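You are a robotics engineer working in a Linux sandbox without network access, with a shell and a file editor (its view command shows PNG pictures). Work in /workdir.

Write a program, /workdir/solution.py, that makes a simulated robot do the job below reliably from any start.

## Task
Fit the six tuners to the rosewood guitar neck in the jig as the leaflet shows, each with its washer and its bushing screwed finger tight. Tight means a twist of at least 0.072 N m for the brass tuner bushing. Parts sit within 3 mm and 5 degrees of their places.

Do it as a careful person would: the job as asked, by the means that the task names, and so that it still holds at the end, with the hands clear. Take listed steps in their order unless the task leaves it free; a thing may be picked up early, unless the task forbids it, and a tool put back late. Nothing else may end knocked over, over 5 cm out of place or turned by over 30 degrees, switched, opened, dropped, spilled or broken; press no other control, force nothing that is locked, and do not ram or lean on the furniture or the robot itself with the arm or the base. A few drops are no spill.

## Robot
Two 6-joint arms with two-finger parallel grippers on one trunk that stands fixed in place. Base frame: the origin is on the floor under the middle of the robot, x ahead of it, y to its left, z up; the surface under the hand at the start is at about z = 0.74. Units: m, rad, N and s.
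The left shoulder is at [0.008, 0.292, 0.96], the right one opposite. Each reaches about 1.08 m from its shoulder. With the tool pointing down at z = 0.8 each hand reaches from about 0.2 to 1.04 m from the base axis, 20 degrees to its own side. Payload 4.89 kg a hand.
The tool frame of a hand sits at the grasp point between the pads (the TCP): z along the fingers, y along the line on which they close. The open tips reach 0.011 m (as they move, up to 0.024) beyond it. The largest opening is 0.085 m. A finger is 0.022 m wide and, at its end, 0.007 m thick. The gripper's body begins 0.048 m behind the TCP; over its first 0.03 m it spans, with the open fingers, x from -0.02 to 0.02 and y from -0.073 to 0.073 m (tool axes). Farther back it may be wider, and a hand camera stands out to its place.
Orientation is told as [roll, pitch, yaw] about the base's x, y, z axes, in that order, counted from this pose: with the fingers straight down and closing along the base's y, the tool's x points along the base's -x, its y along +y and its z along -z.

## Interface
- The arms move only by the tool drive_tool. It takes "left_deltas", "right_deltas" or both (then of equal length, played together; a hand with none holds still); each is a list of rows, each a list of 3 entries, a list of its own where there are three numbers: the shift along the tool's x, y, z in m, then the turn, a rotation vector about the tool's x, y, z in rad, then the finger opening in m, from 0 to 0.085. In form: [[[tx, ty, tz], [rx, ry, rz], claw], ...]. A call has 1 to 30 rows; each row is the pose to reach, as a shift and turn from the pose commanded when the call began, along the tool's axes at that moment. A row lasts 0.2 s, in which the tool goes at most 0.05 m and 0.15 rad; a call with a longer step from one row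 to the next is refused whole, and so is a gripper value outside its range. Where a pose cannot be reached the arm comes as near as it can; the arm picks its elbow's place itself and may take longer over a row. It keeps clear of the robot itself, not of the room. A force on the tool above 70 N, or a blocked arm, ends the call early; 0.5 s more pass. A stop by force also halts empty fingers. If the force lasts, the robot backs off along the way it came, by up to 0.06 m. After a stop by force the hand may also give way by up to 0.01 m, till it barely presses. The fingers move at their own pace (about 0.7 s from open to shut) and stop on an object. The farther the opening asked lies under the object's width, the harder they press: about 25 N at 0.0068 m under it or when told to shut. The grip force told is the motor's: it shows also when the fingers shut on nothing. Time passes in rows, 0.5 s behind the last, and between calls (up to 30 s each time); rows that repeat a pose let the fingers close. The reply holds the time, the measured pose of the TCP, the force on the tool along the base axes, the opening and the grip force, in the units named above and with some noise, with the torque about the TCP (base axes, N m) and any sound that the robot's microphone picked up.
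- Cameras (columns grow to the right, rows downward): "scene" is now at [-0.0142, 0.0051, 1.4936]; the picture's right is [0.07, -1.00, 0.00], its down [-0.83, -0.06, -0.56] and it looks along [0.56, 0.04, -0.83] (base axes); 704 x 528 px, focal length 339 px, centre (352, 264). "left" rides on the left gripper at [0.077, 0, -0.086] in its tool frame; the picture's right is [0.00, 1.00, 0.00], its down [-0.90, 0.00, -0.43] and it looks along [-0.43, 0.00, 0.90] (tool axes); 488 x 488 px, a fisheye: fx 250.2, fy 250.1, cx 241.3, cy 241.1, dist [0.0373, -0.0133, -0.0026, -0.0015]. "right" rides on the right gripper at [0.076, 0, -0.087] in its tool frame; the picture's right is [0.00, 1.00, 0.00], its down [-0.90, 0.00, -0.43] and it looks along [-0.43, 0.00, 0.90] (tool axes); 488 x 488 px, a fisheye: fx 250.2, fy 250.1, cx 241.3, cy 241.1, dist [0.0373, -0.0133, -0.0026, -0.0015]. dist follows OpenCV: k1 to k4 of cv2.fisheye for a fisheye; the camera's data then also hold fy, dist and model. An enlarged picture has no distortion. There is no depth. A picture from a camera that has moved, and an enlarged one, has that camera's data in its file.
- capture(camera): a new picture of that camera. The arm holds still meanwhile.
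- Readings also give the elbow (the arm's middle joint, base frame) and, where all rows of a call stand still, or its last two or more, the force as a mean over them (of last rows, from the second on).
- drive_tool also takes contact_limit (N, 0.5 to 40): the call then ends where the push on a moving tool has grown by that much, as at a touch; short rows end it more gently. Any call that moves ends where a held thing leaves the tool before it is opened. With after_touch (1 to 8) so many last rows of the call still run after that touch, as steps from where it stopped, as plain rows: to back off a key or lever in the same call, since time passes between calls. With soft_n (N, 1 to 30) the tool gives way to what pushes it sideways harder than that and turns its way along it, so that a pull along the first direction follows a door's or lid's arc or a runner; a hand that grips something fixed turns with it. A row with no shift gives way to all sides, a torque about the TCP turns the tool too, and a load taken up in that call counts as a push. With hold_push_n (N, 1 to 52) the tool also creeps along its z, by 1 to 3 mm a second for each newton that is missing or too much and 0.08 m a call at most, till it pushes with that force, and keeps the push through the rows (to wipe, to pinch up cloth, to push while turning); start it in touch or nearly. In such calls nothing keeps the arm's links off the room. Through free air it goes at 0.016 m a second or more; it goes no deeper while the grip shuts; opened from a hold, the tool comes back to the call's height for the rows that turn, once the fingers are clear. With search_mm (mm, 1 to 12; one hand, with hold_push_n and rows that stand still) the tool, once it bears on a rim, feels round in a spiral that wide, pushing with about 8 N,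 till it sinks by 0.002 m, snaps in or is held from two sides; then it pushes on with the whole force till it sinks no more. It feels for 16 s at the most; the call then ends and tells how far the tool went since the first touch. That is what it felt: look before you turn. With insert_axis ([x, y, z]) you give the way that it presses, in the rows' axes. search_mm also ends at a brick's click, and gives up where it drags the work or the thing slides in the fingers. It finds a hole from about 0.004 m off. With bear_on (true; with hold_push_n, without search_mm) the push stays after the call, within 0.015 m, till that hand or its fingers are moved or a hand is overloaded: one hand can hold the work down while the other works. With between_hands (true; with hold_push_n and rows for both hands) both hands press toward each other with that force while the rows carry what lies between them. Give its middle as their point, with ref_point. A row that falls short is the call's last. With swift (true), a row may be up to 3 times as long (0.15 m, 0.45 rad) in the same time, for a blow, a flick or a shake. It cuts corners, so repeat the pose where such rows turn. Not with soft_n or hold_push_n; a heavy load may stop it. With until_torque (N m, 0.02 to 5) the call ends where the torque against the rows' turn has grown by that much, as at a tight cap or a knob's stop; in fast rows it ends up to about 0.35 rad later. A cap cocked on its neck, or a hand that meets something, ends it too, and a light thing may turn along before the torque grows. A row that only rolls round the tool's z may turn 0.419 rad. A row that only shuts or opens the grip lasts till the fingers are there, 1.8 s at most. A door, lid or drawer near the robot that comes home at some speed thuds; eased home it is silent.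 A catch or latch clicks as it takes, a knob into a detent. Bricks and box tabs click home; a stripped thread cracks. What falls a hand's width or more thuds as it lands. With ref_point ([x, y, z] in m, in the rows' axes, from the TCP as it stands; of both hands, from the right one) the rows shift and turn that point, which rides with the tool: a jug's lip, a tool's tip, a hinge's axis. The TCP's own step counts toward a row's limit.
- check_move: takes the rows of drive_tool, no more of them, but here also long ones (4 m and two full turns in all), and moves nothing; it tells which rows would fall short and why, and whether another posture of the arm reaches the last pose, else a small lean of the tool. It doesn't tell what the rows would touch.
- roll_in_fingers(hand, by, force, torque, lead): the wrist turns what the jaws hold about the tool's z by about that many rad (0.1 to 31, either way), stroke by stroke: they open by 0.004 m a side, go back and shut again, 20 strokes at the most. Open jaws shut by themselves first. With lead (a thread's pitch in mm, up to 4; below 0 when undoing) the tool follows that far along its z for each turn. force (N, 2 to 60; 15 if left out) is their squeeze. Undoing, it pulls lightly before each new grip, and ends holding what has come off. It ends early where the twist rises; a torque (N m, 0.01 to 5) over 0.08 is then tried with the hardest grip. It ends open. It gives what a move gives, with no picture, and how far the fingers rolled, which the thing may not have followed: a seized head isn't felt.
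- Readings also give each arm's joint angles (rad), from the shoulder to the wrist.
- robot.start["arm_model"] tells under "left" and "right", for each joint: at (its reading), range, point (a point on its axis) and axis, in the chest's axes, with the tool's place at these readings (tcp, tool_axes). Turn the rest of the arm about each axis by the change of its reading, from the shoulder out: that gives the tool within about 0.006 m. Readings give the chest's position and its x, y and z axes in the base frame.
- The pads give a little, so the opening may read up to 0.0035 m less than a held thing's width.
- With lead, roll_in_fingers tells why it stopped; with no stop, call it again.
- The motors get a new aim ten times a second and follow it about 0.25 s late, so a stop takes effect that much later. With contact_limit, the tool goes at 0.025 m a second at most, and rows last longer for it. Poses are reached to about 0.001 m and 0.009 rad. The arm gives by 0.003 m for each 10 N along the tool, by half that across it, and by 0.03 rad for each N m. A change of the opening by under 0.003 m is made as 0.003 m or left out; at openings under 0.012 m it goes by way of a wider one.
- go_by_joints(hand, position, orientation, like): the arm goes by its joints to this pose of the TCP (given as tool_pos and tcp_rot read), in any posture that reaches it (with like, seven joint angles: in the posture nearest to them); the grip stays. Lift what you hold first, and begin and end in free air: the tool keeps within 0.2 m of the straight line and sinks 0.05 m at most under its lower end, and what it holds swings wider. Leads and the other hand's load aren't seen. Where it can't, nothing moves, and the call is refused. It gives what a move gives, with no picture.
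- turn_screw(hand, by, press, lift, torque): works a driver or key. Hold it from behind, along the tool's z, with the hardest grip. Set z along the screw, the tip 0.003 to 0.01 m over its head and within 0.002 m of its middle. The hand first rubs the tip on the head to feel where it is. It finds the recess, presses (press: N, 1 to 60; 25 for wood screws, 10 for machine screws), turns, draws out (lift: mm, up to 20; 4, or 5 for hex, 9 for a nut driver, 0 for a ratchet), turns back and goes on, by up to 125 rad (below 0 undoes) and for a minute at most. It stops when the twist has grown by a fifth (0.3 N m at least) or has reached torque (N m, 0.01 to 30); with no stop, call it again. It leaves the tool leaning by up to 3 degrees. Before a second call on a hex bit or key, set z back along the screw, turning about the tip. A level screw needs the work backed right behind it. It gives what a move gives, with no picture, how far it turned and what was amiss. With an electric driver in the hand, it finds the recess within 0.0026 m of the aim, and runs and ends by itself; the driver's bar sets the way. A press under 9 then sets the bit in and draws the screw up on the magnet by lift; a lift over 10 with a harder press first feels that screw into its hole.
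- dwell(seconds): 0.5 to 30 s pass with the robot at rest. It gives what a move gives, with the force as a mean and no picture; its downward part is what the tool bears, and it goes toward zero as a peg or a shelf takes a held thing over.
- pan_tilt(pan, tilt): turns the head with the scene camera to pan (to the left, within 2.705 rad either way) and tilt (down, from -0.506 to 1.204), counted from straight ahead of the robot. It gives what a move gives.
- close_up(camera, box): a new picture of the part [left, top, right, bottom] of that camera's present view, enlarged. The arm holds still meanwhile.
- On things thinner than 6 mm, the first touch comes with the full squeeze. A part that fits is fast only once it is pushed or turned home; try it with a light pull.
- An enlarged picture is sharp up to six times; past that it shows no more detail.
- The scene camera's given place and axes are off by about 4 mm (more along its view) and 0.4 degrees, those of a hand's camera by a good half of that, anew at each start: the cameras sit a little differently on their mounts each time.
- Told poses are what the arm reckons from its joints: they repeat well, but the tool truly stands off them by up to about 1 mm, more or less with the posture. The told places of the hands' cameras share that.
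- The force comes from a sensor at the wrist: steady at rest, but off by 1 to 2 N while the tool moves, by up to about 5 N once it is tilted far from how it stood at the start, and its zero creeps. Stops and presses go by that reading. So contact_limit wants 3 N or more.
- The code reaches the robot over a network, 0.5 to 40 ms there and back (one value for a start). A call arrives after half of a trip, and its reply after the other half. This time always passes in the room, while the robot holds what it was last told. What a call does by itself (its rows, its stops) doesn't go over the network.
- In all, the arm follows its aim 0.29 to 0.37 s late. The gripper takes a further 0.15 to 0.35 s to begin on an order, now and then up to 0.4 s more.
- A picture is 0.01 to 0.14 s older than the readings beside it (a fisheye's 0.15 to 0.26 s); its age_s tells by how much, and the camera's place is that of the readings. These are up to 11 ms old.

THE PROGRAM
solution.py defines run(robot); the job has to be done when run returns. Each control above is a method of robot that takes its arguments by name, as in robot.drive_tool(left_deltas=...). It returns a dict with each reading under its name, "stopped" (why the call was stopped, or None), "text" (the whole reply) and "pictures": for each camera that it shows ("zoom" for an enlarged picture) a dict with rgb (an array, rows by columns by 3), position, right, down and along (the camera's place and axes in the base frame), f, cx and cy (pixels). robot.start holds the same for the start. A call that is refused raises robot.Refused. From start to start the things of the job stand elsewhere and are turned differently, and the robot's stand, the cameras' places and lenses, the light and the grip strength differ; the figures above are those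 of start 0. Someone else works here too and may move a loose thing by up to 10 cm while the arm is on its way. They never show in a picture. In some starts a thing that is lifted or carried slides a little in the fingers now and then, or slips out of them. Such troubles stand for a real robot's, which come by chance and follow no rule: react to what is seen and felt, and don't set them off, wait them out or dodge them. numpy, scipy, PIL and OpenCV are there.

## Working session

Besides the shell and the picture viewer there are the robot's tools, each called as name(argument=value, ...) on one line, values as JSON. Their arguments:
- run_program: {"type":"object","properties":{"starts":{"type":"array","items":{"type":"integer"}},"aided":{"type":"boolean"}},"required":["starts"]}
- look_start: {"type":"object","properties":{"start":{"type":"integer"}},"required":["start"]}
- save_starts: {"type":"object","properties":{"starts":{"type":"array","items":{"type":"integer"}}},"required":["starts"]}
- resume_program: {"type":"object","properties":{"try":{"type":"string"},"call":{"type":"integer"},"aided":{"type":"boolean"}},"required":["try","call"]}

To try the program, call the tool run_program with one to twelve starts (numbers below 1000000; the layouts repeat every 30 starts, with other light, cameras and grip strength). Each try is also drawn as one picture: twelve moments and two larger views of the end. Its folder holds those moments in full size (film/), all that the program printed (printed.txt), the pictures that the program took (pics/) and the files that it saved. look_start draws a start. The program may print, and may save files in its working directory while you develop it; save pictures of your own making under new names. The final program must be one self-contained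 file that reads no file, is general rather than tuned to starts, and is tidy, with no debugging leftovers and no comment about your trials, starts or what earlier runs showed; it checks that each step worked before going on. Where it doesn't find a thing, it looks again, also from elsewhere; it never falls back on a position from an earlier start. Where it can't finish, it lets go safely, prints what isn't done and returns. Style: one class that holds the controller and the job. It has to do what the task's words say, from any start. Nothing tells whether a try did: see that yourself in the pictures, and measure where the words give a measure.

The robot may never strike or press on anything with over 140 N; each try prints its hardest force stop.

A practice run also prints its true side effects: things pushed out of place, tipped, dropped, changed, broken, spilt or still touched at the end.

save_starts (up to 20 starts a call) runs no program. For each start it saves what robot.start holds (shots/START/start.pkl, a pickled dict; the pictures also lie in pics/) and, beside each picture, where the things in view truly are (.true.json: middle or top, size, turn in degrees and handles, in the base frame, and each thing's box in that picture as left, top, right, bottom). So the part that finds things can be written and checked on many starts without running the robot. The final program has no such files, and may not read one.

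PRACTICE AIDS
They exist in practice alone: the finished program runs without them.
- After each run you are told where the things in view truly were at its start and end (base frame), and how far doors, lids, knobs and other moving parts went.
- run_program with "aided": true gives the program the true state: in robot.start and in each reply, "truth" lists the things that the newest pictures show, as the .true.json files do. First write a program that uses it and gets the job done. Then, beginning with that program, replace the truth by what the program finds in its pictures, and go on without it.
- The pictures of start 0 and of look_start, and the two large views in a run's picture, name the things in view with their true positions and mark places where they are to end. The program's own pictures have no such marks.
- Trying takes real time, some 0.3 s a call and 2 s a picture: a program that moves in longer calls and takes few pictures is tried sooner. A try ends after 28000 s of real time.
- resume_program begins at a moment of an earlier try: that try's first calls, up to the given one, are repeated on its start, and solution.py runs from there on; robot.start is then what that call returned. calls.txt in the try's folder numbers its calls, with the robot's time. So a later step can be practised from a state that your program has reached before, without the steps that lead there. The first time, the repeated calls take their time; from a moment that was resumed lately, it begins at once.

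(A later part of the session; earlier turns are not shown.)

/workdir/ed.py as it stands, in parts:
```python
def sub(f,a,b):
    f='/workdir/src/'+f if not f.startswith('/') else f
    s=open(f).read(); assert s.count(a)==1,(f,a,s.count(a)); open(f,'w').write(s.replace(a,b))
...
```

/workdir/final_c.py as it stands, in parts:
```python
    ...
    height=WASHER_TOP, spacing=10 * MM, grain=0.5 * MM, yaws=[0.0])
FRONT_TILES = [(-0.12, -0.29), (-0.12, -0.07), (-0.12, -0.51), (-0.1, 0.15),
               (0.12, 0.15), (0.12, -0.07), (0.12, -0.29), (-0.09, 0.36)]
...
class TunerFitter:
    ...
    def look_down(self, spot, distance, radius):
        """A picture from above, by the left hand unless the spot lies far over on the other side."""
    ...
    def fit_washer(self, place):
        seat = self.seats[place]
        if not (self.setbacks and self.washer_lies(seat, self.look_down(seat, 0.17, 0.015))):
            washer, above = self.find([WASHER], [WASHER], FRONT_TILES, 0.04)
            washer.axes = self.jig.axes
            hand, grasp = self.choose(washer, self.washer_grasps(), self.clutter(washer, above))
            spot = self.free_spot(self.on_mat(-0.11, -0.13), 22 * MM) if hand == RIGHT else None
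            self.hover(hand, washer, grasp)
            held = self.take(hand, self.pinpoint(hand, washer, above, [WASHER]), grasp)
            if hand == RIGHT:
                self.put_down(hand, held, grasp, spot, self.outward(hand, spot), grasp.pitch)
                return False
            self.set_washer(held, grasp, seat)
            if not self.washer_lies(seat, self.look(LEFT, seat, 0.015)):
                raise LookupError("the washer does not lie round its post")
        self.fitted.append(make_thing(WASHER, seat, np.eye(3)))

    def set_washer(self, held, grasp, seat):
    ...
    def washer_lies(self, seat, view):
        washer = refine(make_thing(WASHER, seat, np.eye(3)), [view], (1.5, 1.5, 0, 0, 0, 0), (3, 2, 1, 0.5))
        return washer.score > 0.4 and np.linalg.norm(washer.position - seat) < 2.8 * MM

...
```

```bash
cd /workdir && ls src && cat src/4*.py src/5*.py
```

```text
00_head.py
10_geometry.py
20_vision.py
30_parts.py
50_control.py
55_setup.py
60_handling.py
65_tuners.py
70_neck.py
75_washers.py
80_bushings.py
85_job.py
90_run.py


class TunerFitter:
    """Drives the two arms and their cameras, and fits the tuners to the neck with them."""

    def __init__(self, robot):
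        self.robot = robot
        self.now = robot.start
        self.base, self.lens, self.mount, self.aim, self.claw = {}, {}, {}, {}, {}
        for hand in (LEFT, RIGHT):
            self.base[hand] = np.add(self.now["chest position"], self.now["arm_model"][hand]["point"][0])
            self.aim[hand] = pose = self.pose(hand)
            self.claw[hand] = WIDE
            self.lens[hand] = lens = self.now["pictures"][hand]
            axes = tool_axes(pose)
            self.mount[hand] = np.r_[(lens["position"] - pose[:3]) @ axes,
                                     Rotation.from_matrix(axes.T @ camera_axes(lens)).as_rotvec()]
        self.gains = {}
        self.floor = TABLE + MAT_THICKNESS
        self.jig = None
        self.seats = []
        self.seen = []
        self.fitted = []
        self.twists = []
        self.taken_at = {}
        self.staging = None
        self.setbacks = 0
        self.dice = np.random.default_rng(0)
        self.done = []  #dev

    # ------------------------------------------------------------ moving

    def call(self, name, **arguments):
        reply = getattr(self.robot, name)(**arguments)
        if "left_tool_pos" in reply:
            self.now = reply
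        return reply

    def pose(self, hand):
        """The measured pose, with the yaw counted on through half turns as the wrist stands."""
        roll, pitch, yaw = self.now[hand + "_tcp_rot"]
        joints = self.now[hand + "_joint angles"]
        wound = (joints[6] - joints[0]) * (1 if hand == LEFT else -1)
        return np.array([*self.now[hand + "_tool_pos"], wound + wrap(yaw - wound), pitch, roll])

    def width(self, hand):
        return self.now[hand + "_width"]

    def distance(self, hand, spot):
        return np.linalg.norm((spot - self.base[hand])[:2])

    def outward(self, hand, spot):
        x, y, _ = spot - self.base[hand]
        return np.arctan2(y, x)

    def wrist_yaw(self, hand, spot, yaw, period=2 * np.pi):
        """Of the yaws a period apart, the one nearest to the middle of the wrist's range over the spot."""
        skew = np.arcsin(min(WRIST_OFFSET / self.distance(hand, spot), 0.7))
        middle = self.outward(hand, spot) + (skew if hand == LEFT else -skew)
        return middle + np.clip((yaw - middle + period / 2) % period - period / 2, -WRIST_RANGE, WRIST_RANGE)

    def rows(self, hand, poses):
        start, axes = self.aim[hand][:3], tool_axes(self.aim[hand])
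        rows, last = [], np.zeros(3)
        for pose in poses:
            short = Rotation.from_matrix(axes.T @ tool_axes(pose)).as_rotvec()
            long = short * (1 - 2 * np.pi / max(np.linalg.norm(short), 1e-9))
            last = long if np.linalg.norm(long - last) < np.linalg.norm(short - last) - 1 else short
            rows.append([((pose[:3] - start) @ axes).tolist(), last.tolist(), self.claw[hand]])
        return rows

    def drive(self, goals, step=0.04, hold=0, **options):
        """Take the hands to their goal poses along straight lines; False if something stopped them."""
        starts = {hand: self.aim[hand] for hand in goals}
        ways = {hand: goals[hand] - starts[hand] for hand in goals}
        count = int(max(max(np.linalg.norm(way[:3]) / step, abs(way[3:]).sum() / 0.14) for way in ways.values())) + 1
        shares = np.r_[np.arange(1, count + 1) / count, np.ones(hold)]
        for first in range(0, len(shares), 20):
            paths = {hand: starts[hand] + np.outer(shares[first:first + 20], ways[hand]) for hand in goals}
            deltas = {hand + "_deltas": self.rows(hand, path) for hand, path in paths.items()}
            reply = self.call("drive_tool", **deltas, **options)
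            stopped = reply["stopped"]
            for hand, path in paths.items():
                start, way, pose = starts[hand], ways[hand], self.pose(hand)
                got = (pose - start)[:3] @ way[:3] / max(way[:3] @ way[:3], 1e-9)
                self.aim[hand] = start + np.clip(got, 0, 1) * way if stopped else path[-1]
                miss = abs(pose - self.aim[hand])
                if miss[:3].max() > 8 * MM or miss[3:].max() > 0.05 or "now the measured one" in reply["text"]:
                    self.aim[hand], stopped = pose, True
            if stopped:
                return False
        return True

    def move(self, hand, pose, **options):
        if not self.drive({hand: pose}, **options):
            raise RuntimeError(f"the {hand} arm was stopped ({self.now['stopped'] or 'it fell short'})")

    def lift(self, hand, height, **options):
        self.move(hand, raised(self.aim[hand], height), **options)

    def hub(self, hand, pose):
        """An upright pose at an easy distance from the arm's base, on the way out to a pose."""
        way = (pose[:3] - self.base[hand])[:2]
        way *= np.clip(np.linalg.norm(way), 0.42, 0.75) / np.linalg.norm(way)
        return np.array([*(self.base[hand][:2] + way), pose[2], pose[3], 0, 0])

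    def ways(self, hand, pose):
        """Corners of the straight way to a pose, over all that stands on the mat, and of a roundabout one."""
        here = self.aim[hand]
        if np.linalg.norm((pose - here)[:2]) < 0.01 and abs(pose - here)[3:].max() < 0.1:
            return [[pose]]
        start, end = (at_height(corner, max(self.floor + CLEAR, corner[2])) for corner in (here, pose))
        return [[start, end, pose], [start, self.hub(hand, start), self.hub(hand, end), end, pose]]

    def route(self, hand, pose, *onward):
        """The first way to a pose that the arm can take and then go on through more poses, or None.
        The wrist has to stay over the bench, which ends at a wall."""
        if self.jig and wrist_of(pose)[1] < self.jig.position[1] + BENCH_END:
            return None
        for corners in self.ways(hand, pose):
            stops = np.array([self.aim[hand], *corners, *onward])
            legs = np.diff(stops, axis=0)
            lengths = np.maximum(np.linalg.norm(legs[:, :3], axis=1) / 0.05, abs(legs[:, 3:]).max(1) / 0.15)
            counts = (lengths / max(lengths.sum() / (MOST_ROWS - len(legs)), 1)).astype(int) + 1
            path = [stop + leg * (k + 1) / count for stop, leg, count in zip(stops, legs, counts) for k in range(count)]
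            if "fall short" not in self.call("check_move", **{hand + "_deltas": self.rows(hand, path)})["text"]:
                return corners
        return None

    def travel(self, hand, pose, claw=None):
        *corners, goal = self.route(hand, pose) or self.ways(hand, pose)[0]
        for corner in corners:
            if min(abs(corner - self.aim[hand]).max(), abs(corner - goal).max()) > 5 * MM:
                self.move(hand, corner)
            self.claw[hand] = claw or self.claw[hand]
        self.claw[hand] = claw or self.claw[hand]
        self.move(hand, goal, hold=3)
        self.aim[hand] = (self.aim[hand] + self.pose(hand)) / 2

    def settle(self, hand, point, target):
        """Bring a point of the tool's frame onto the target. The arm moves in steps of a millimetre,
        so a slight lean makes up what is left of the way."""
        upright = tool_axes(self.aim[hand])
        lever = upright @ point
        leaned = np.zeros(3)
        for _ in range(7):
            pose = self.pose(hand)
            miss = target - pose[:3] - tool_axes(pose) @ point
            if np.linalg.norm(miss[:2]) < 0.3 * MM and abs(miss[2]) < 0.8 * MM:
                return
            steps = np.round((miss + leaned) / MM) * MM
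            leaned = (miss + leaned - steps) * [1, 1, 0]
            lean = np.cross(UP, leaned) / min(lever[2], -0.02)
            self.move(hand, make_pose(self.aim[hand][:3] + steps, rotation(lean) @ upright, pose[3]), hold=2)

    def feel_down(self, hand, depth, limit=3.0, step=1.5 * MM):
        """Go down until the hand, or what it holds, touches; False if nothing did."""
        return not self.drive({hand: raised(self.aim[hand], -depth)}, step=step, contact_limit=limit)

    def set_claw(self, openings):
        self.claw.update(openings)
        self.taken_at = {hand: pose for hand, pose in self.taken_at.items() if self.claw[hand] == 0}
        for hold in (0, 2):
            self.drive({hand: self.aim[hand] for hand in openings}, hold=hold)

    def park(self, hand, spot):
        """Put a hand up at its own side, well away from a spot."""
        rests = [np.array([x, y if hand == LEFT else -y, PARKED, 0, 0, 0]) for x, y in RESTS]
        rests.sort(key=lambda rest: np.linalg.norm(rest - self.aim[hand]))
        rest = max(rests, key=lambda rest: min(np.linalg.norm((rest[:3] - spot)[:2]), 0.42))
        if np.linalg.norm(self.aim[hand] - rest) > 0.02:
            self.travel(hand, rest)

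    def make_room(self, hand, spot):
        self.park(RIGHT if hand == LEFT else LEFT, spot)

    # ------------------------------------------------------------ looking

    def look(self, hand, spot, radius):
        """An enlarged picture of the hand's camera that shows the spot and this much round it."""
        pose, lens, mount = self.pose(hand), self.lens[hand], self.mount[hand]
        axes = tool_axes(pose)
        rays = ((ring(radius, 0, 8) + spot - pose[:3]) @ axes - mount[:3]) @ rotation(mount[3:])
        pixels = fisheye_pixels(lens, rays)
        size = lens["rgb"].shape[0]
        half = np.clip(np.ptp(pixels, axis=0).max() / 2, size / 12, size / 3)
        middle = np.clip((pixels.min(0) + pixels.max(0)) / 2, half, size - half)
        reply = self.call("close_up", camera=hand, box=np.r_[middle - half, middle + half].tolist())
        view = make_view(reply["pictures"]["zoom"])
        gains = white_balance(view)
        self.gains[hand] = self.gains.get(hand, 1.0) if gains is None else gains
        view.rgb = np.minimum(view.rgb * self.gains[hand], 255).astype(np.uint8)
        view.tool, view.opening = (pose[:3], axes), self.width(hand)
        view.hand = placed(finger_pads(view.opening) + finger_links(view.opening), *view.tool)
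        return mounted(view, mount)

    def viewpoint(self, hand, spot, distance, yaw=None):
        """A pose from which the camera looks down on the spot, past the fingers. Very near the arm's
        base and very far from it the hand leans, so that it gets there."""
        lean = np.interp(self.distance(hand, spot), [0.16, 0.33, 0.72, 1.0], [25, 0, 0, -30]) * DEG
        yaw = self.outward(hand, spot) if yaw is None else yaw
        aside = 8 * DEG
        sight = self.mount[hand][:3] + distance * np.array([-np.sin(aside), 0, np.cos(aside)])
        return pose_for(sight, spot, yaw, aside + lean * np.cos(yaw - self.outward(hand, spot)))

    def look_down(self, spot, distance, radius):
        """A picture from above, by the left hand unless the spot lies far over on the other side."""
        far = self.distance(LEFT, spot) > max(min(self.distance(RIGHT, spot) + 0.36, 0.84), self.distance(RIGHT, spot))
        for hand in (RIGHT, LEFT) if far else (LEFT, RIGHT):
            self.make_room(hand, spot)
            pose = self.viewpoint(hand, spot, distance)
            if self.route(hand, pose):
                self.travel(hand, pose)
                return self.look(hand, spot, radius)
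        raise LookupError("no camera gets over the spot")

    def look_round(self, spot, height, opening, radius):
        """Slanted views of a spot from two sides, taken with the left fingertips so high over it."""
        self.make_room(LEFT, spot)
        middle, views = self.wrist_yaw(LEFT, spot, 0.0), []
        for yaw in sorted([middle - 50 * DEG, middle + 50 * DEG], key=lambda yaw: abs(yaw - self.aim[LEFT][3])):
            self.travel(LEFT, pose_for(TIP, spot + height * UP, yaw), opening)
            views.append(self.look(LEFT, spot, radius))
        return views

    # ------------------------------------------------------------ getting ready

    def find_jig(self):
        """Find the jig's red plate with the head's camera, then with the left hand's."""
        middle = np.array([0.6, 0.0, self.floor + PLATE_HEIGHT])
        for pan, tilt in ((0, 1.0), (0.4, 0.9), (-0.4, 0.9), (0, 0.7)):
            for hand in (LEFT, RIGHT):
                self.park(hand, middle + [0.4, 0, 0])
            self.call("pan_tilt", pan=pan, tilt=tilt)
            view = make_view(self.call("capture", camera="scene")["pictures"]["scene"])
            for guess in find_shapes(view, [PLATE], middle, (0.4, 0.6))[:2]:
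                near = self.look_down(guess.position, 0.28, 0.12)
                found = find_shapes(near, [PLATE], guess.position, 0.11)
                if found and found[0].score > 0.5:
                    self.jig = refine(found[0], [near], (5, 5, 3, 0, 0, 2), (4, 3, 2, 1))
                    return
        raise RuntimeError("the jig is nowhere to be seen")

    def on_mat(self, x, y):
        """The point of the mat at this offset from the jig's plate."""
        return point_of(self.jig, [x, y, 0]) * [1, 1, 0] + self.floor * UP

    def calibrate_left(self):
        """Fit the left camera's place on its hand, and the jig's place, to views from several sides.
        A light touch on the plate tells its height."""
        self.make_room(LEFT, self.jig.position)
        views = []
        for turned, before, height in ((-90, 65, 70), (-90, 0, 70), (90, 65, 70), (90, 0, 70), (0, 65, 60), (0, 0, 50)):
            point = np.array([before, 0, height]) * MM
            self.travel(LEFT, pose_for(point, self.jig.position, yaw_of(self.jig.axes) + turned * DEG), WIDE)
            views.append(self.look(LEFT, self.jig.position, 0.065))
        self.set_claw({LEFT: 12 * MM})
        if not self.feel_down(LEFT, 0.045, step=MM):
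            raise RuntimeError("the jig's plate is not where it was seen")
        level = self.pose(LEFT)[2] - TIP[2]
        self.lift(LEFT, 0.03)

        def scene(x):
            pockets = placed(PLATE.holes, [*x[6:8], level], turn(x[8]))
            return [(mounted(view, x[:6]), pockets, view.hand) for view in views]

        guess = [*self.mount[LEFT], *self.jig.position[:2], yaw_of(self.jig.axes)]
        x, shares = fit_outlines([-paintedness(view) for view in views], scene, guess,
                                 MOUNT_SPREAD + [6 * MM, 6 * MM, DEG], MOUNT_REACHES)
        if np.median(shares) < 0.6:
            raise RuntimeError("the left camera's views of the jig do not agree")
        self.mount[LEFT] = x[:6]
        self.jig = make_thing(PLATE, np.array([*x[6:8], level]), turn(x[8]))
        self.floor = level - PLATE_HEIGHT
        self.note("jig", self.jig.position * 1000, x[8])  #dev

    def calibrate_right(self):
        """Fit the right camera's place on its hand to views of the fingers over the mat."""
        spot = self.on_mat(-0.12, -0.3) + 0.08 * UP
        self.make_room(RIGHT, spot)
        self.travel(RIGHT, pose_for(TIP, spot, self.outward(RIGHT, spot), 20 * DEG))
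        views = []
        for opening in (45 * MM, 14 * MM):
            self.set_claw({RIGHT: opening})
            views.append(self.look(RIGHT, spot + 5 * MM * UP, opening / 2 + 14 * MM))

        def scene(x):
            return [(mounted(view, x[:6]), placed(finger_pads(view.opening + x[6]), *view.tool), view.hand[2:])
                    for view in views]

        x, shares = fit_outlines([greyness(view) for view in views], scene, [*self.mount[RIGHT], 0],
                                 MOUNT_SPREAD + [0.3 * MM], MOUNT_REACHES)
        if np.mean(shares) < 0.5:
            raise RuntimeError("the right camera does not show the fingers clearly")
        self.mount[RIGHT] = x[:6]cat: 'src/4*.py': No such file or directory
```

```bash
cd /workdir && cat src/8*.py; cat src/00*.py src/1*.py; nproc; uptime
```

```text
    # ------------------------------------------------------------ the bushings

    def bushing_grasps(self, bushing):
        """Best square on it, with the middle of upright fingers; else askew, with their corners, or leaning."""
        lying = is_among(bushing, LYING)
        places = [(0, TIP + np.array([shift, 0, -5]) * MM) for shift in (-9, -7, -5, 0, 5, 7, 9)]
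        places += [(pitch * DEG, pad_corner(pitch * DEG, 5.3 * MM)) for pitch in (18, 30, 42)]
        options = []
        for turned in range(0, 360, 15):
            askew = abs((turned + 45) % 90 - 45) if lying else abs(turned % 60 - 30)
            endwise = lying and (turned + 45) % 180 >= 90
            point = [-4.5 * MM * (endwise or lying and askew > 20), 0, 6 * MM]
            for pitch, at in places:
                cost = 4 * pitch if pitch else (at[0] / (8 * MM)) ** 4 + 0.1 * abs(at[0] + 5 * MM * (not lying)) / MM
                grasp = make_grasp(point, turned * DEG, pitch, (19 + askew / 15) * MM, 14 * MM, at=at, slack=4.5 * MM)
                options.append((cost + askew / 15 + 0.5 * endwise, grasp))
        return options

    def lay_ready(self, bushing, above):
        """Bring a bushing a step nearer to lying on free mat with its head toward the left."""
        hand, grasp = self.choose(bushing, self.bushing_grasps(bushing), self.clutter(bushing, above))
        if hand == RIGHT:
            spot = self.free_spot(self.on_mat(-0.11, -0.13), 22 * MM)
        else:
            spot = self.staging = self.free_spot(self.on_mat(0, 0.15), 45 * MM)
        self.hover(hand, bushing, grasp)
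        bushing = self.pinpoint(hand, bushing, above, LYING if is_among(bushing, LYING) else STANDING)
        held = self.take(hand, bushing, grasp)
        yaw, pitch = self.outward(hand, spot), grasp.pitch
        if hand == LEFT and not pitch:
            if is_among(bushing, LYING):
                yaw = self.wrist_yaw(hand, spot, (1 + round(grasp.turned / (90 * DEG))) * 90 * DEG)
            else:
                yaw, pitch = 90 * DEG, 72 * DEG
        self.put_down(hand, held, grasp, spot, yaw, pitch)

    def fit_bushing(self, place):
        seat = self.seats[place]
        if not (self.setbacks and self.bushing_on(seat)):
            bushing, above = self.find(BUSHINGS, BUSHINGS, FRONT_TILES, 0.04)
            if (self.staging is None or np.linalg.norm(bushing.position - self.staging) > 0.025
                    or not is_among(bushing, LYING) or abs(wrap(yaw_of(bushing.axes) - 90 * DEG)) > 25 * DEG):
                self.lay_ready(bushing, above)
                return False
            self.staging = None
            self.set_bushing(bushing, above, seat)
            if not self.bushing_on(seat):
                raise LookupError("the bushing does not stand on its post")
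        self.screw_down(seat)
        self.fitted.append(make_thing(UPRIGHT, seat, np.eye(3)))

    def set_bushing(self, bushing, above, seat):
        """Take a lying bushing with the hand leaning, swing it upright and let it down over a post."""
        self.travel(LEFT, pose_for(TIP, bushing.position + 30 * MM * UP, 0.0), 19 * MM)
        bushing = self.pinpoint(LEFT, bushing, above, LYING)
        grasp = make_grasp(bushing.kind.head, np.pi, -45 * DEG, 19 * MM, 14 * MM, at=pad_corner(-45 * DEG, 5.5 * MM))
        self.hover(LEFT, bushing, grasp)
        held = self.take(LEFT, bushing, grasp)
        held = make_thing(HEAD, point_of(held, held.kind.head), held.axes @ held.kind.frame)
        upright = self.jig.axes @ turn(-90 * DEG)
        top = seat + POST_HEIGHT * UP
        pose = self.carrying_pose(held, top, upright, 90 * DEG)
        pose[:3] = top - tool_axes(pose) @ BETWEEN_FINGERS
        self.lift(LEFT, 0.06)
        self.travel(LEFT, pose)
        self.check_grip(LEFT, grasp)
        top = find_circles(self.look(LEFT, top, 0.012), top, [2.2 * MM, 3 * MM], 2.5 * MM)
        self.note("top", (top - seat) * 1000)  #dev
        face = point_of(self.from_tool(LEFT, held), HEAD_HEIGHT / 2 * UP)
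        bore = find_circles(self.look(LEFT, face, 0.012), face, [3.2 * MM, 3.45 * MM], 3 * MM)
        self.note("bore", (bore - face) * 1000)  #dev
        end = self.to_tool(LEFT, make_thing(HEAD, bore - (HEAD_HEIGHT + THREAD_LENGTH) * UP, upright))
        self.move(LEFT, self.carrying_pose(end, top + 2 * MM * UP, upright, 90 * DEG), hold=2)
        self.thread_on(LEFT, end.position, top, 10 * MM, 6)
        self.release(LEFT, grasp.opening, 30 * MM)

    def bushing_on(self, seat):
        """The head of the bushing on a post as two views show it, or None."""
        views = self.look_round(seat + 8 * MM * UP, 21 * MM, 22 * MM, 0.016)
        guesses = [make_thing(HEAD, seat + height * MM * UP, turn(yaw * DEG))
                   for height in (4, 8, 12) for yaw in (0, 30)]
        head = max((refine(guess, views, (1, 1, 3, 1, 1, 15), (3, 2, 1, 0.5, 0.4)) for guess in guesses),
                   key=lambda head: head.score)
        self.note("head", (head.position - seat) * 1000, yaw_of(head.axes) / DEG, head.score)  #dev
        return head if head.score > 0.4 and np.linalg.norm((head.position - seat)[:2]) < 2.5 * MM else None

    def reach_round(self, axis, yaw):
        """Put the open fingers round a bushing's head, with their tips just over the washer."""
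        tips = axis + 3.5 * MM * UP
        self.travel(LEFT, pose_for(TIP, tips, yaw), 22 * MM)
        self.settle(LEFT, TIP, tips)

    def roll(self, angle, torque):
        """Turn a bushing in the fingers, stroke by stroke; True if its twist stopped them."""
        reply = self.call("roll_in_fingers", hand=LEFT, by=angle, force=15, torque=torque,
                          lead=np.sign(angle) * THREAD_PITCH_MM)
        self.aim[LEFT], self.claw[LEFT] = self.pose(LEFT), self.width(LEFT)
        return "twist" in (reply["stopped"] or "")

    def screw_down(self, axis):
        """Run a bushing down its thread until its head meets the washer, and tighten it."""
        for _ in range(6):
            self.reach_round(axis, self.aim[LEFT][3])
            if self.roll(11.8, 0.1):
                break
        self.release(LEFT, 22 * MM, 26 * MM)
        head = self.bushing_on(axis)
        if head is None or head.position[2] - axis[2] > WASHER_TOP + HEAD_HEIGHT / 2 + 1.2 * MM:
            raise LookupError("the bushing's head is not down on its washer")
        self.snug(axis, yaw_of(head.axes) + 30 * DEG)

    def snug(self, axis, flats):
        """With the fingers on the head's flats, turn it on by small steps till the wrist feels twice
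        the twist that is needed, or the fingers ride up the corners with less."""
        self.reach_round(axis, self.wrist_yaw(LEFT, axis, flats, 60 * DEG))
        zero = np.mean([self.call("dwell", seconds=0.5)["left_moment"][2] for _ in range(3)])
        self.set_claw({LEFT: 0.0})
        twists = [0.0]
        while len(twists) < 20 and min(twists[-2:]) < 2 * TIGHT:
            self.move(LEFT, self.aim[LEFT] - [0, 0, 0, 5 * DEG, 0, 0])
            twists.append(self.now["left_moment"][2] - zero)
        self.note("twists", np.round(twists, 3))  #dev
        self.release(LEFT, 22 * MM, 26 * MM)
        twist = sorted(twists)[-2]
        if twist < 1.4 * TIGHT:
            raise LookupError("the bushing is not tight")
        self.twists.append(twist)

    # ------------------------------------------------------------ the job

    def let_go(self):
        """Put back what the hands still hold, open them and lift them clear."""
        shut = [hand for hand in (LEFT, RIGHT) if self.claw[hand] == 0]
        holding = [hand for hand in self.taken_at if self.width(hand) > 3 * MM]
        if any(np.linalg.norm(self.aim[hand] - self.taken_at[hand]) > 3 * MM for hand in holding):
            for poses in (self.aim, self.taken_at):
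                self.drive({hand: at_height(poses[hand], self.floor + CLEAR) for hand in holding}, step=0.02)
            self.drive({hand: self.taken_at[hand] for hand in holding}, step=2 * MM, contact_limit=3)
        if shut:
            self.set_claw({hand: min(max(self.width(hand) + 10 * MM, 22 * MM), WIDE) for hand in shut})
        for hand, aim in list(self.aim.items()):
            if aim[2] < self.floor + 0.1:
                self.drive({hand: at_height(aim, self.floor + CLEAR)}, step=0.02)

    def insist(self, name, step, *place):
        """Repeat a step until it is done. A step gives False when it has made headway but is not done yet."""
        if (step.__name__, place) in self.done: return  #dev
        self.setbacks = 0
        for _ in range(24):
            self.checkpoint((step.__name__, place))  #dev
            try:
                if step(*place) is not False:
                    self.done.append((step.__name__, place))  #dev
                    return
                self.setbacks = 0
            except (LookupError, RuntimeError, ValueError, ArithmeticError, cv2.error, self.robot.Refused) as trouble:
                self.note("TROUBLE", trouble)  #dev
                print(f"Setback with {name}: {trouble}.")
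                self.let_go()
                self.setbacks += 1
                if self.setbacks == 8:
                    raise RuntimeError(str(trouble)) from trouble
        raise RuntimeError("the step makes no headway")

    def work(self):
        steps = [("finding the jig", self.find_jig), ("measuring the jig", self.calibrate_left),
                 ("measuring the right camera", self.calibrate_right)]
        steps += [(f"tuner {place + 1}", self.fit_tuner, place) for place in range(6)]
        steps += [("lowering the neck", self.lower_neck), ("checking the neck", self.check_neck)]
        steps += [(f"washer {place + 1}", self.fit_washer, place) for place in range(6)]
        steps += [(f"bushing {place + 1}", self.fit_bushing, place) for place in range(6)]
        try:
            while steps:
                self.insist(*steps[0])
                steps.pop(0)
            print(f"All six tuners are fitted with washer and bushing; the least twist is {min(self.twists):.2f} N m.")
        except (RuntimeError, self.robot.Refused) as trouble:
            print(f"Stopped because {trouble}. Not done: {', '.join(step[0] for step in steps)}.")
        self.let_go()
        for hand in (LEFT, RIGHT):
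            self.drive({hand: at_height(self.aim[hand], PARKED)})
        self.checkpoint("end")  #dev
"""Fits six tuners to a guitar neck: the tuners go into the jig's pockets, both hands lower the neck over
their posts, and each post gets its washer and then its bushing, screwed finger tight."""
from types import SimpleNamespace

import cv2
import numpy as np
from scipy import ndimage
from scipy.spatial.transform import Rotation

MM = 0.001
DEG = np.pi / 180
UP = np.array([0.0, 0.0, 1.0])
LEFT, RIGHT = "left", "right"

FINGERS_DOWN = np.diag([-1.0, 1.0, -1.0])
TIP_REACH = np.array([[0, 12, 20, 30, 40, 60, 85], [24.1, 24.5, 24.3, 23.5, 22.4, 18.8, 10.9]]) * MM
TIP = 24.3 * MM * UP
WIDE = 85 * MM
MOST_ROWS = 30
WRIST_RANGE = 2.93
WRIST_OFFSET = 0.133
RESTS = [(0.38, 0.43), (0.72, 0.35)]
PARKED = 1.08
BENCH_END = -0.615
BENCH_DEPTH = 0.44
TABLE = 0.74
MAT_THICKNESS = 9 * MM
CLEAR = 0.11
MAT_COLOUR = (-0.225, -0.185)
VIEW_ERROR = 0.4 * MM
MOUNT_SPREAD = [3 * MM] * 3 + [0.3 * DEG] * 3
MOUNT_REACHES = np.array([7, 5, 4, 3, 2, 1, 0.6, 0.4, 0.4]) * MM


# ---------------------------------------------------------------- geometry

def turn(yaw=0.0, pitch=0.0, roll=0.0):
    return Rotation.from_euler("ZYX", [yaw, pitch, roll]).as_matrix()


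def tool_axes(pose):
    """Axes of a tool pose [x, y, z, yaw, pitch, roll]; a positive pitch raises the camera."""
    return turn(*pose[3:]) @ FINGERS_DOWN


def rotation(vector):
    return Rotation.from_rotvec(vector).as_matrix()


def make_pose(position, axes, near_yaw):
    yaw, pitch, roll = Rotation.from_matrix(axes @ FINGERS_DOWN).as_euler("ZYX")
    return np.array([*position, near_yaw + wrap(yaw - near_yaw), pitch, roll])


def pose_for(point, target, yaw, pitch=0.0):
    """The tool pose that puts a point of the tool's frame on the target."""
    return np.array([*(target - turn(yaw, pitch) @ FINGERS_DOWN @ point), yaw, pitch, 0.0])


def wrist_of(pose):
    return pose[:3] - 0.21 * tool_axes(pose)[:, 2]


def raised(pose, height):
    return pose + height * np.array([0, 0, 1, 0, 0, 0])


def at_height(pose, z):
    return raised(pose, z - pose[2])


def yaw_of(axes):
    return np.arctan2(axes[1, 0], axes[0, 0])


def wrap(angle):
    return (angle + np.pi) % (2 * np.pi) - np.pi


def tip_reach(opening):
    """How far the fingertips stand out beyond the TCP."""
    return float(np.interp(opening, *TIP_REACH))


def ring(radius, z, corners=24):
    a = np.arange(corners) * 2 * np.pi / corners
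    return np.stack([radius * np.cos(a), radius * np.sin(a), np.full(corners, z)], 1)


def slab(length, width, rounding, heights, centre=(0.0, 0.0)):
    """Corner points of a rounded rectangle at each of the heights."""
    a = np.radians([q * 90 + d for q in range(4) for d in (1, 30, 60, 89)])
    x = np.sign(np.cos(a)) * (length / 2 - rounding) + rounding * np.cos(a) + centre[0]
    y = np.sign(np.sin(a)) * (width / 2 - rounding) + rounding * np.sin(a) + centre[1]
    return np.vstack([np.stack([x, y, np.full(len(a), z)], 1) for z in heights])


def block(x, y, z):
    return np.array([[a, b, c] for a in x for b in y for c in z], float)


def placed(parts, position, axes):
    return [part @ axes.T + position for part in parts]


2
 06:33:35 up 19:24,  0 users,  load average: 0.25, 0.12, 0.04
```

```bash
cd /workdir && cat src/60_handling.py; grep -n "def silveriness" -A14 src/20_vision.py; grep -n "def greyness" -A10 src/20_vision.py
```

```text
    # ------------------------------------------------------------ finding, taking and putting

    def top_of_jig(self):
        return point_of(self.jig, NECK_SEAT) if self.seats else self.jig.position

    def survey(self, family, spot):
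        """Look at what lies round a spot, at its height, and remember the loose things of a family."""
        found = filter(self.is_loose, find_shapes(self.look_down(spot, 0.33, 0.15), family, spot, 0.135))
        on_top = spot[2] > self.floor + 20 * MM
        self.seen = [*found, *(thing for thing in self.seen
                               if on_top or not is_among(thing, family) or abs(thing.position - spot).max() > 0.135)]
        self.note("seen", [(t.kind.name, t.position.round(3).tolist(), round(float(t.score), 2)) for t in self.seen])  #dev

    def recall(self, kinds):
        while any(is_among(thing, kinds) for thing in self.seen):
            yield self.seen.pop([is_among(thing, kinds) for thing in self.seen].index(True))

    def candidates(self, kinds, family, tiles):
        """What may be a loose thing of the kinds: after a setback first what has fallen on the jig, then
        what was seen before, what a look at each tile of the mat shows, and last the rest of the family.
        Each new search looks from other places, since glare can hide a thing."""
        if self.setbacks:
            self.survey(family, self.top_of_jig())
        yield from self.recall(kinds)
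        aside = (0, -0.06, 0.09, -0.11)[self.setbacks % 4]
        for x, y in np.roll(tiles, -(self.setbacks // 2), axis=0):
            self.survey(family, self.on_mat(x, max(y + aside, -0.53)) + kinds[0].rest * UP)
            yield from self.recall(kinds)
        yield from self.recall(family)

    def is_loose(self, thing):
        """False for what is fitted already, for what lies beyond the working area, and for
        what was sought at a height that its place does not have."""
        x, y, z = (thing.position - self.jig.position) @ self.jig.axes
        over_jig = abs(x) < (0.045 if self.seats else 0.06) and y < 0.075
        taken = [point_of(part, piece.mean(0)) for part in self.fitted if part.kind.tint is thing.kind.tint
                 for piece in part.kind.edged]
        return (abs(x) < BENCH_DEPTH / 2 and (thing.kind is NECK or (z > -10 * MM) == over_jig)
                and all(np.linalg.norm((thing.position - spot)[:2]) > 9 * MM for spot in taken))

    def match(self, view, kind, spot, half):
        return min(find_shapes(view, [kind], spot, half), default=None,
                   key=lambda thing: np.linalg.norm(thing.position - spot) - 0.03 * thing.score)

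    def find(self, kinds, family, tiles, radius):
        """A loose thing of the kinds as seen from close above, and that view. Off the mat it may
        lie lower, on the table, and has to fit better, since more things there look like it."""
        for guess in self.candidates(kinds, family, tiles):
            view = self.look_down(guess.position, 0.2, radius)
            spots = [guess.position]
            mat = plan_view(view, greenness(view), guess.position, 1.2 * guess.kind.spacing, MM)[0].mean()
            if abs(guess.position[2] - self.floor) < MM and mat < 0.5:
                spots.append(guess.position - MAT_THICKNESS * UP)
            matches = filter(None, (self.match(view, kind, spot, 0.03) for kind in family for spot in spots))
            fits = [refine(thing, [view], (2, 2, 0, 0, 0, 8), (2, 1.5, 1, 0.5)) for thing in matches]
            self.note("close", [(t.kind.name, round(float(t.score), 2)) for t in fits])  #dev
            best = max(filter(self.is_loose, fits), key=lambda fit: fit.score, default=None)
            if best and is_among(best, kinds) and best.score > best.kind.least + 0.15 * (mat < 0.3):
                return best, view
        raise LookupError(f"no loose {kinds[0].name} is to be seen")

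    def pinpoint(self, hand, thing, above, kinds):
        """Which of the kinds a thing is, and its place, from a slanted view and the one from above."""
        view = self.look(hand, thing.position + thing.kind.height * UP, 0.035)
        levels = np.r_[self.floor + np.array([-MAT_THICKNESS, 0, thing.kind.rest]), self.top_of_jig()[2]]
        fits = []
        for again in filter(None, (self.match(view, kind, thing.position, 0.02) for kind in kinds)):
            guess = make_thing(again.kind, crossing((above, thing), (view, again)), thing.axes)
            fits.append(refine(guess, [above, view], (2, 2, 3, 0, 0, 5), (2, 1.5, 1, 0.5, 0.4)))
        self.note("fits", [(t.kind.name, round((t.position[2] - self.floor) * 1000, 1), round(float(t.score), 2)) for t in fits])  #dev
        best = max(fits, key=lambda fit: fit.score + 0.2 * any(abs(levels - fit.position[2]) < 2 * MM), default=None)
        if best is None or best.score < 0.3:
            raise LookupError(f"the {thing.kind.name} has moved")
        level = levels[abs(levels - best.position[2]).argmin()]
        if abs(best.position[2] - level) < 3 * MM:
            ray = best.position + best.kind.height * UP - view.position
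            best.position += ray * (level - best.position[2]) / ray[2]
            best = refine(best, [view], (1, 1, 0, 0, 0, 2), (1, 0.5))
        return best

    def in_jig(self, points):
        """Which points lie in the room that the jig, the neck and the tuners take up."""
        x, y, z = ((points - self.jig.position) @ self.jig.axes).T
        top = self.top_of_jig()[2] - self.jig.position[2] - 4 * MM
        keys = (abs(x) < 62 * MM) & (abs(y) < 60 * MM) & (abs(z - 4 * MM) < 9 * MM)
        taken = (z < top) & (y < 0.09) & (abs(x) < 44 * MM) | keys & bool(self.seats)
        for part in self.fitted:
            taken |= (np.linalg.norm((points - part.position)[:, :2], axis=1) < 8 * MM) & (z < 36 * MM)
        return taken

    def clutter(self, thing, view):
        """A plan of how far each point round a small thing is from what stands higher than its ground."""
        own = silhouette(view, placed(thing.kind.solid, thing.position, thing.axes)).astype(np.float32)
        tints = np.dstack([greenness(view), np.maximum(brassiness(view), silveriness(view)), own])
        plan, grid = plan_view(view, tints, thing.position + 4 * MM * UP, 0.04, 0.5 * MM)
        green, metal, own = np.moveaxis(plan, -1, 0)
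        others = 1 - cv2.dilate(own, np.ones((9, 9), np.uint8))
        if thing.position[2] > self.floor + 20 * MM:
            raised_ground = 0
        elif np.average(green, weights=cv2.dilate(own, np.ones((15, 15), np.uint8)) * others) < 0.5:
            raised_ground = cv2.dilate(green, np.ones((7, 7), np.uint8))
        else:
            raised_ground = ndimage.white_tophat(1 - np.pad(green, 20, "edge"), 36)[20:-20, 20:-20]
        taken = (np.maximum(raised_ground, metal) * others > 0.5).astype(np.uint8)
        taken = cv2.morphologyEx(taken, cv2.MORPH_OPEN, np.ones((4, 4), np.uint8))
        away, within = (cv2.distanceTransform(mask, cv2.DIST_L2, 5) for mask in (1 - taken, taken))
        return (np.minimum(away, 20) - within) * 0.5 * MM, grid

    def grasp_pose(self, hand, thing, grasp):
        spot = point_of(thing, grasp.point)
        return pose_for(grasp.at, spot, self.wrist_yaw(hand, spot, yaw_of(thing.axes) + grasp.turned), grasp.pitch)

    def hindrance(self, hand, thing, grasp, clutter):
        """How much the arm's reach, the jig and the thing's neighbours speak against a grasp."""
        pose = self.grasp_pose(hand, thing, grasp)
        if not 0.27 < self.distance(hand, wrist_of(pose)) < 0.92:
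            return np.inf
        fingers, links = placed(hand_points(grasp.opening), pose[:3], tool_axes(pose))
        cost = 20 * self.in_jig(np.vstack([fingers, links])).sum() ** 0.25
        cost += 2 * max(abs(pose[3] - self.outward(hand, pose[:3])) - 2.3, 0)
        low = fingers[fingers[:, 2] < thing.position[2] + 13 * MM]
        if clutter and len(low):
            distances, grid = clutter
            gaps = ndimage.map_coordinates(distances, (low - grid[0, 0])[:, :2].T / (0.5 * MM), order=1, mode="nearest")
            cost += 1.5 * max(2.5 - gaps.min() / MM, 0) + 30 * np.mean(gaps < 0)
        return cost

    def choose(self, thing, options, clutter=None):
        """The hand, the left if it can, and the best grasp of those that options gives with their costs.
        After setbacks chance has a say, so that another grasp gets its turn."""
        for hand in (LEFT, RIGHT):
            self.make_room(hand, thing.position)
            whims = 2 * self.setbacks * self.dice.random(len(options))
            rated = [(cost + whim + self.hindrance(hand, thing, grasp, clutter), grasp)
                     for whim, (cost, grasp) in zip(whims, options)]
            rated = sorted((pair for pair in rated if np.isfinite(pair[0])), key=lambda pair: pair[0])
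            self.note("grasps", hand, [(round(c, 1), round(g.turned / DEG), round(g.pitch / DEG), round(g.at[0] * 1000)) for c, g in rated[:4]])  #dev
            for _, grasp in rated[:12]:
                pose = self.grasp_pose(hand, thing, grasp)
                down_and_up = raised(pose, -0.012), at_height(pose, self.floor + CLEAR + 0.02)
                if self.route(hand, raised(pose, grasp.hover), *down_and_up):
                    return hand, grasp
        raise LookupError(f"the {thing.kind.name} is out of reach")

    def hover(self, hand, thing, grasp, opening=None):
        self.make_room(hand, thing.position)
        self.travel(hand, raised(self.grasp_pose(hand, thing, grasp), grasp.hover), opening or grasp.opening)

    def take(self, hand, thing, grasp):
        """Come down on a thing, grip it and lift it; returns its pose in the tool's frame,
        with the thing centred and squared by the fingers."""
        pose = self.grasp_pose(hand, thing, grasp)
        if self.claw[hand] != grasp.opening:
            self.set_claw({hand: grasp.opening})
        self.move(hand, raised(pose, grasp.hover))
        if self.feel_down(hand, grasp.hover, step=3 * MM):
            if self.pose(hand)[2] > pose[2] + grasp.slack:
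                raise LookupError(f"something is in the way of the {thing.kind.name}")
            if thing.kind is not WASHER:
                self.lift(hand, MM)
        held = self.to_tool(hand, make_thing(thing.kind, thing.position, turn(pose[3] - grasp.turned)))
        held.position[1] -= point_of(held, grasp.point)[1]
        self.set_claw({hand: 0.0})
        self.taken_at[hand] = self.aim[hand]
        self.check_grip(hand, grasp)
        self.lift(hand, grasp.hover, step=0.02, hold=2)
        self.check_grip(hand, grasp)
        return held

    def carry(self, hand, pose):
        """Take a small part along the front of the jig rather than over the neck, where it could get lost."""
        (x, y, _), (_, far, _) = (np.array([self.aim[hand], pose])[:, :3] - self.jig.position) @ self.jig.axes
        corner = np.r_[self.on_mat(-0.095, min(far, 0.09)) + CLEAR * UP, pose[3:]]
        if x < -0.04 and y < -0.07 < far and self.route(hand, corner):
            self.travel(hand, corner)
        self.travel(hand, pose)

    def check_grip(self, hand, grasp):
        if not grasp.width - 3.5 * MM < self.width(hand) < grasp.width + 2.5 * MM:
            raise LookupError("the fingers do not hold the part")

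    def to_tool(self, hand, thing):
        pose = self.pose(hand)
        axes = tool_axes(pose)
        return make_thing(thing.kind, (thing.position - pose[:3]) @ axes, axes.T @ thing.axes, thing.score)

    def from_tool(self, hand, held):
        pose = self.pose(hand)
        axes = tool_axes(pose)
        return make_thing(held.kind, pose[:3] + axes @ held.position, axes @ held.axes, held.score)

    def in_hand(self, hand, held, radius, least):
        """The pose of a held thing in the tool's frame, as the camera sees it now."""
        thing = self.from_tool(hand, held)
        view = self.look(hand, point_of(thing, np.vstack(held.kind.edged).mean(0)), radius)
        thing = refine(thing, [view], (1.5, 0.5, 0.3, 0.3, 1, 3), (3, 2, 1, 0.5, 0.4), view.tool[1])
        self.note("in hand", thing.score)  #dev
        if thing.score < least:
            raise LookupError(f"the {thing.kind.name} has slid in the fingers")
        return self.to_tool(hand, thing)

    def carrying_pose(self, held, position, axes, near_yaw):
        """The tool pose that gives a held thing this position and these axes."""
        tool = axes @ held.axes.T
        return make_pose(position - tool @ held.position, tool, near_yaw)

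    def thread_on(self, hand, point, top, depth, push):
        """Let the ring whose lower end is at a point of the tool's frame down over the top of a post.
        Where it meets the top, try beside it."""
        for miss in [np.zeros(3), *ring(0.8 * MM, 0, 5), *ring(1.6 * MM, 0, 8)]:
            self.settle(hand, point, top + miss + 2 * MM * UP)
            self.feel_down(hand, depth + 2 * MM, push)
            pose = self.pose(hand)
            sunk = top[2] - pose[2] - tool_axes(pose)[2] @ point
            self.note("sunk", sunk * 1000, miss * 1000)  #dev
            if sunk > 6 * MM:
                return
            self.lift(hand, sunk + 3 * MM)
        raise LookupError("the part does not go over the post")

    def release(self, hand, opening, height):
        self.set_claw({hand: opening})
        self.lift(hand, height, step=0.02)

    def put_down(self, hand, held, grasp, spot, yaw, pitch):
        """Set a held thing down on a spot with the tool at this pitch, and at this yaw or as near to it
        as the arm can; remember it there."""
        points = np.vstack(placed(held.kind.solid, held.position, held.axes) + finger_pads(grasp.width))
        self.make_room(hand, spot)
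        for aside in np.radians([0, -25, 25, -60, 60, -120, 120]):
            pose = pose_for(held.position, spot, self.wrist_yaw(hand, spot, yaw + aside), pitch)
            pose[2] = spot[2] - (points @ tool_axes(pose)[2]).min() + 12 * MM
            if self.route(hand, pose, raised(pose, -15 * MM)):
                break
        else:
            raise LookupError(f"the {held.kind.name} cannot be put down")
        self.carry(hand, pose)
        self.feel_down(hand, 24 * MM, step=2 * MM)
        self.seen.insert(0, make_thing(held.kind, spot, np.eye(3)))
        self.release(hand, grasp.opening, grasp.hover)

    def free_spot(self, near, room):
        """The point of the mat nearest to a wish that has this much bare mat all round it."""
        view = self.look_down(near, 0.33, 0.16)
        bare, grid = plan_view(view, greenness(view), near, 0.15, 2 * MM)
        clear = cv2.distanceTransform(np.pad(bare > 0.5, 1).astype(np.uint8), cv2.DIST_L2, 5)[1:-1, 1:-1] * 2 * MM
        cramped = np.maximum(0, 0.33 - np.linalg.norm((grid - self.base[LEFT])[..., :2], axis=-1))
        cost = np.linalg.norm(grid - near, axis=-1) + 30 * np.maximum(0, room - clear) + 10 * cramped
        return grid[np.unravel_index(cost.argmin(), cost.shape)]
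68:def silveriness(view):
69-    """Greyness without the haze that glare spreads round a shiny thing."""
70-    grey, light = greyness(view), colours(view, 0.6)[2].mean(-1)
71-    return grey * ramp(light / (cv2.dilate(light * grey, np.ones((13, 13), np.uint8)) + 1), 0.35, 0.8)
72-
73-
74-def greenness(view):
75-    red, blue, _ = colours(view, 1.2)
76-    return ramp(red, -0.04, -0.16) * ramp(blue, 0.08, -0.02) * ramp(blue, -0.6, -0.45)
77-
78-
79-def brassiness(view):
80-    """Deep yellow, with the glaring faces that adjoin it and the bores that it encloses.
81-    On the mat, a bore is enough to tell that a glaring face is brass."""
82-    red, blue, rgb = colours(view)
63:def greyness(view):
64-    red, blue, _ = colours(view, 0.6)
65-    return ramp(np.hypot(red - 0.01, 0.7 * (blue + 0.05)), 0.15, 0.06)
66-
67-
68-def silveriness(view):
69-    """Greyness without the haze that glare spreads round a shiny thing."""
70-    grey, light = greyness(view), colours(view, 0.6)[2].mean(-1)
71-    return grey * ramp(light / (cv2.dilate(light * grey, np.ones((13, 13), np.uint8)) + 1), 0.35, 0.8)
72-
73-
```

```bash
cd /workdir && cp -r src src_ctx9 && python3 - <<'E'
from ed import *
sub('75_washers.py','if not (self.setbacks and self.washer_lies(seat, self.look_down(seat, 0.17, 0.015))):','if not (place in self.served and self.washer_lies(seat, self.look_down(seat, 0.17, 0.015))):')
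sub('75_washers.py','''                return False
            self.set_washer(held, grasp, seat)''','''                return False
            self.served.add(place)
            self.set_washer(held, grasp, seat)''')
sub('75_washers.py','washer.score > 0.4 and','washer.score > 0.6 and')
sub('50_control.py','''        self.fitted = []
''','''        self.fitted = []
        self.served = set()
''')
sub('30_parts.py','FRONT_TILES = [(-0.12, -0.29),','FRONT_TILES = [(-0.12, -0.31),')
E
python3 build.py final && python3 lint.py; diff solution.py final_c.py; ls runs | sed 's/.*start//' | sort -n | uniq | tr '\n' ' '
```

```text
1422 lines
unused: []
long: []
477c477
< FRONT_TILES = [(-0.12, -0.31), (-0.12, -0.07), (-0.12, -0.51), (-0.1, 0.15),
---
> FRONT_TILES = [(-0.12, -0.29), (-0.12, -0.07), (-0.12, -0.51), (-0.1, 0.15),
555d554
<         self.served = set()
1214c1213
<         if not (place in self.served and self.washer_lies(seat, self.look_down(seat, 0.17, 0.015))):
---
>         if not (self.setbacks and self.washer_lies(seat, self.look_down(seat, 0.17, 0.015))):
1224d1222
<             self.served.add(place)
1244c1242
<         return washer.score > 0.6 and np.linalg.norm(washer.position - seat) < 2.8 * MM
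---
>         return washer.score > 0.4 and np.linalg.norm(washer.position - seat) < 2.8 * MM
0 1 2 3 4 5 6 7 8 9 10 11 12 13 14 15 16 17 18 19 20 21 22 23 24 25 26 27 28 29 120 122 129 130 132 141 144 145 146 147 148 149 151 153 154 155 156 157 158 161 164 165 166 169 180 181 182 183 184 185 186 187 188 189 190 191 192 193 194 195 196 197 198 199 200 201 202 203 204 205 206 207 208 209 211 212 223 228 230 232 
```

```bash
cd /workdir && python3 endviews.py 40; cat endviews.py; cat runs/040_start223/printed.txt | head -30
```

```text
import sys,glob,re,json,cv2,numpy as np
run=int(sys.argv[1]); out=[]
for d in sorted(glob.glob(f'runs/{run:03d}_start*')):
    f=sorted(glob.glob(d+'/film/*.png'))[-1]; im=cv2.imread(f)
    # the mat: biggest green patch
    b,g,r=[im[...,k].astype(float)+5 for k in range(3)]
    m=((np.log(r/g)<-0.12)&(np.log(b/g)<0.0)).astype(np.uint8)
    m=cv2.morphologyEx(m,cv2.MORPH_CLOSE,np.ones((9,9),np.uint8))
    n,l,s,_=cv2.connectedComponentsWithStats(m); k=1+s[1:,4].argmax(); x,y,w,h=s[k,:4]
    c=im[max(y-12,0):y+h+16,max(x-10,0):x+w+10]
    c=cv2.resize(c,(640,int(640*c.shape[0]/c.shape[1])),interpolation=cv2.INTER_CUBIC)
    t=np.zeros((260,640,3),np.uint8); t[:min(260,c.shape[0])]=c[:260]
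    cv2.putText(t,d.split('start')[1],(4,18),0,0.6,(0,0,255),2); out.append(t)
out+=[out[0]*0]*(-len(out)%3)
cv2.imwrite('v/a.png',np.vstack([np.hstack(out[i:i+3]) for i in range(0,len(out),3)]))
Setback with tuner 1: the left arm was stopped (stopped in row 5 (left hand): the held thing left the tool; the commanded pose is now the measured one).
Setback with tuner 2: the left arm was stopped (stopped in row 3 (left hand): the held thing left the tool; the commanded pose is now the measured one).
Setback with tuner 2: the fingers do not hold the part.
Setback with washer 6: no loose washer is to be seen.
Setback with bushing 6: the bushing is not tight.
Setback with bushing 6: the bushing is not tight.
Setback with bushing 6: the bushing is not tight.
Setback with bushing 6: the bushing is not tight.
Setback with bushing 6: the bushing is not tight.
Setback with bushing 6: the bushing is not tight.
Setback with bushing 6: the bushing is not tight.
Setback with bushing 6: the bushing is not tight.
Stopped because the bushing is not tight. Not done: bushing 6.
```

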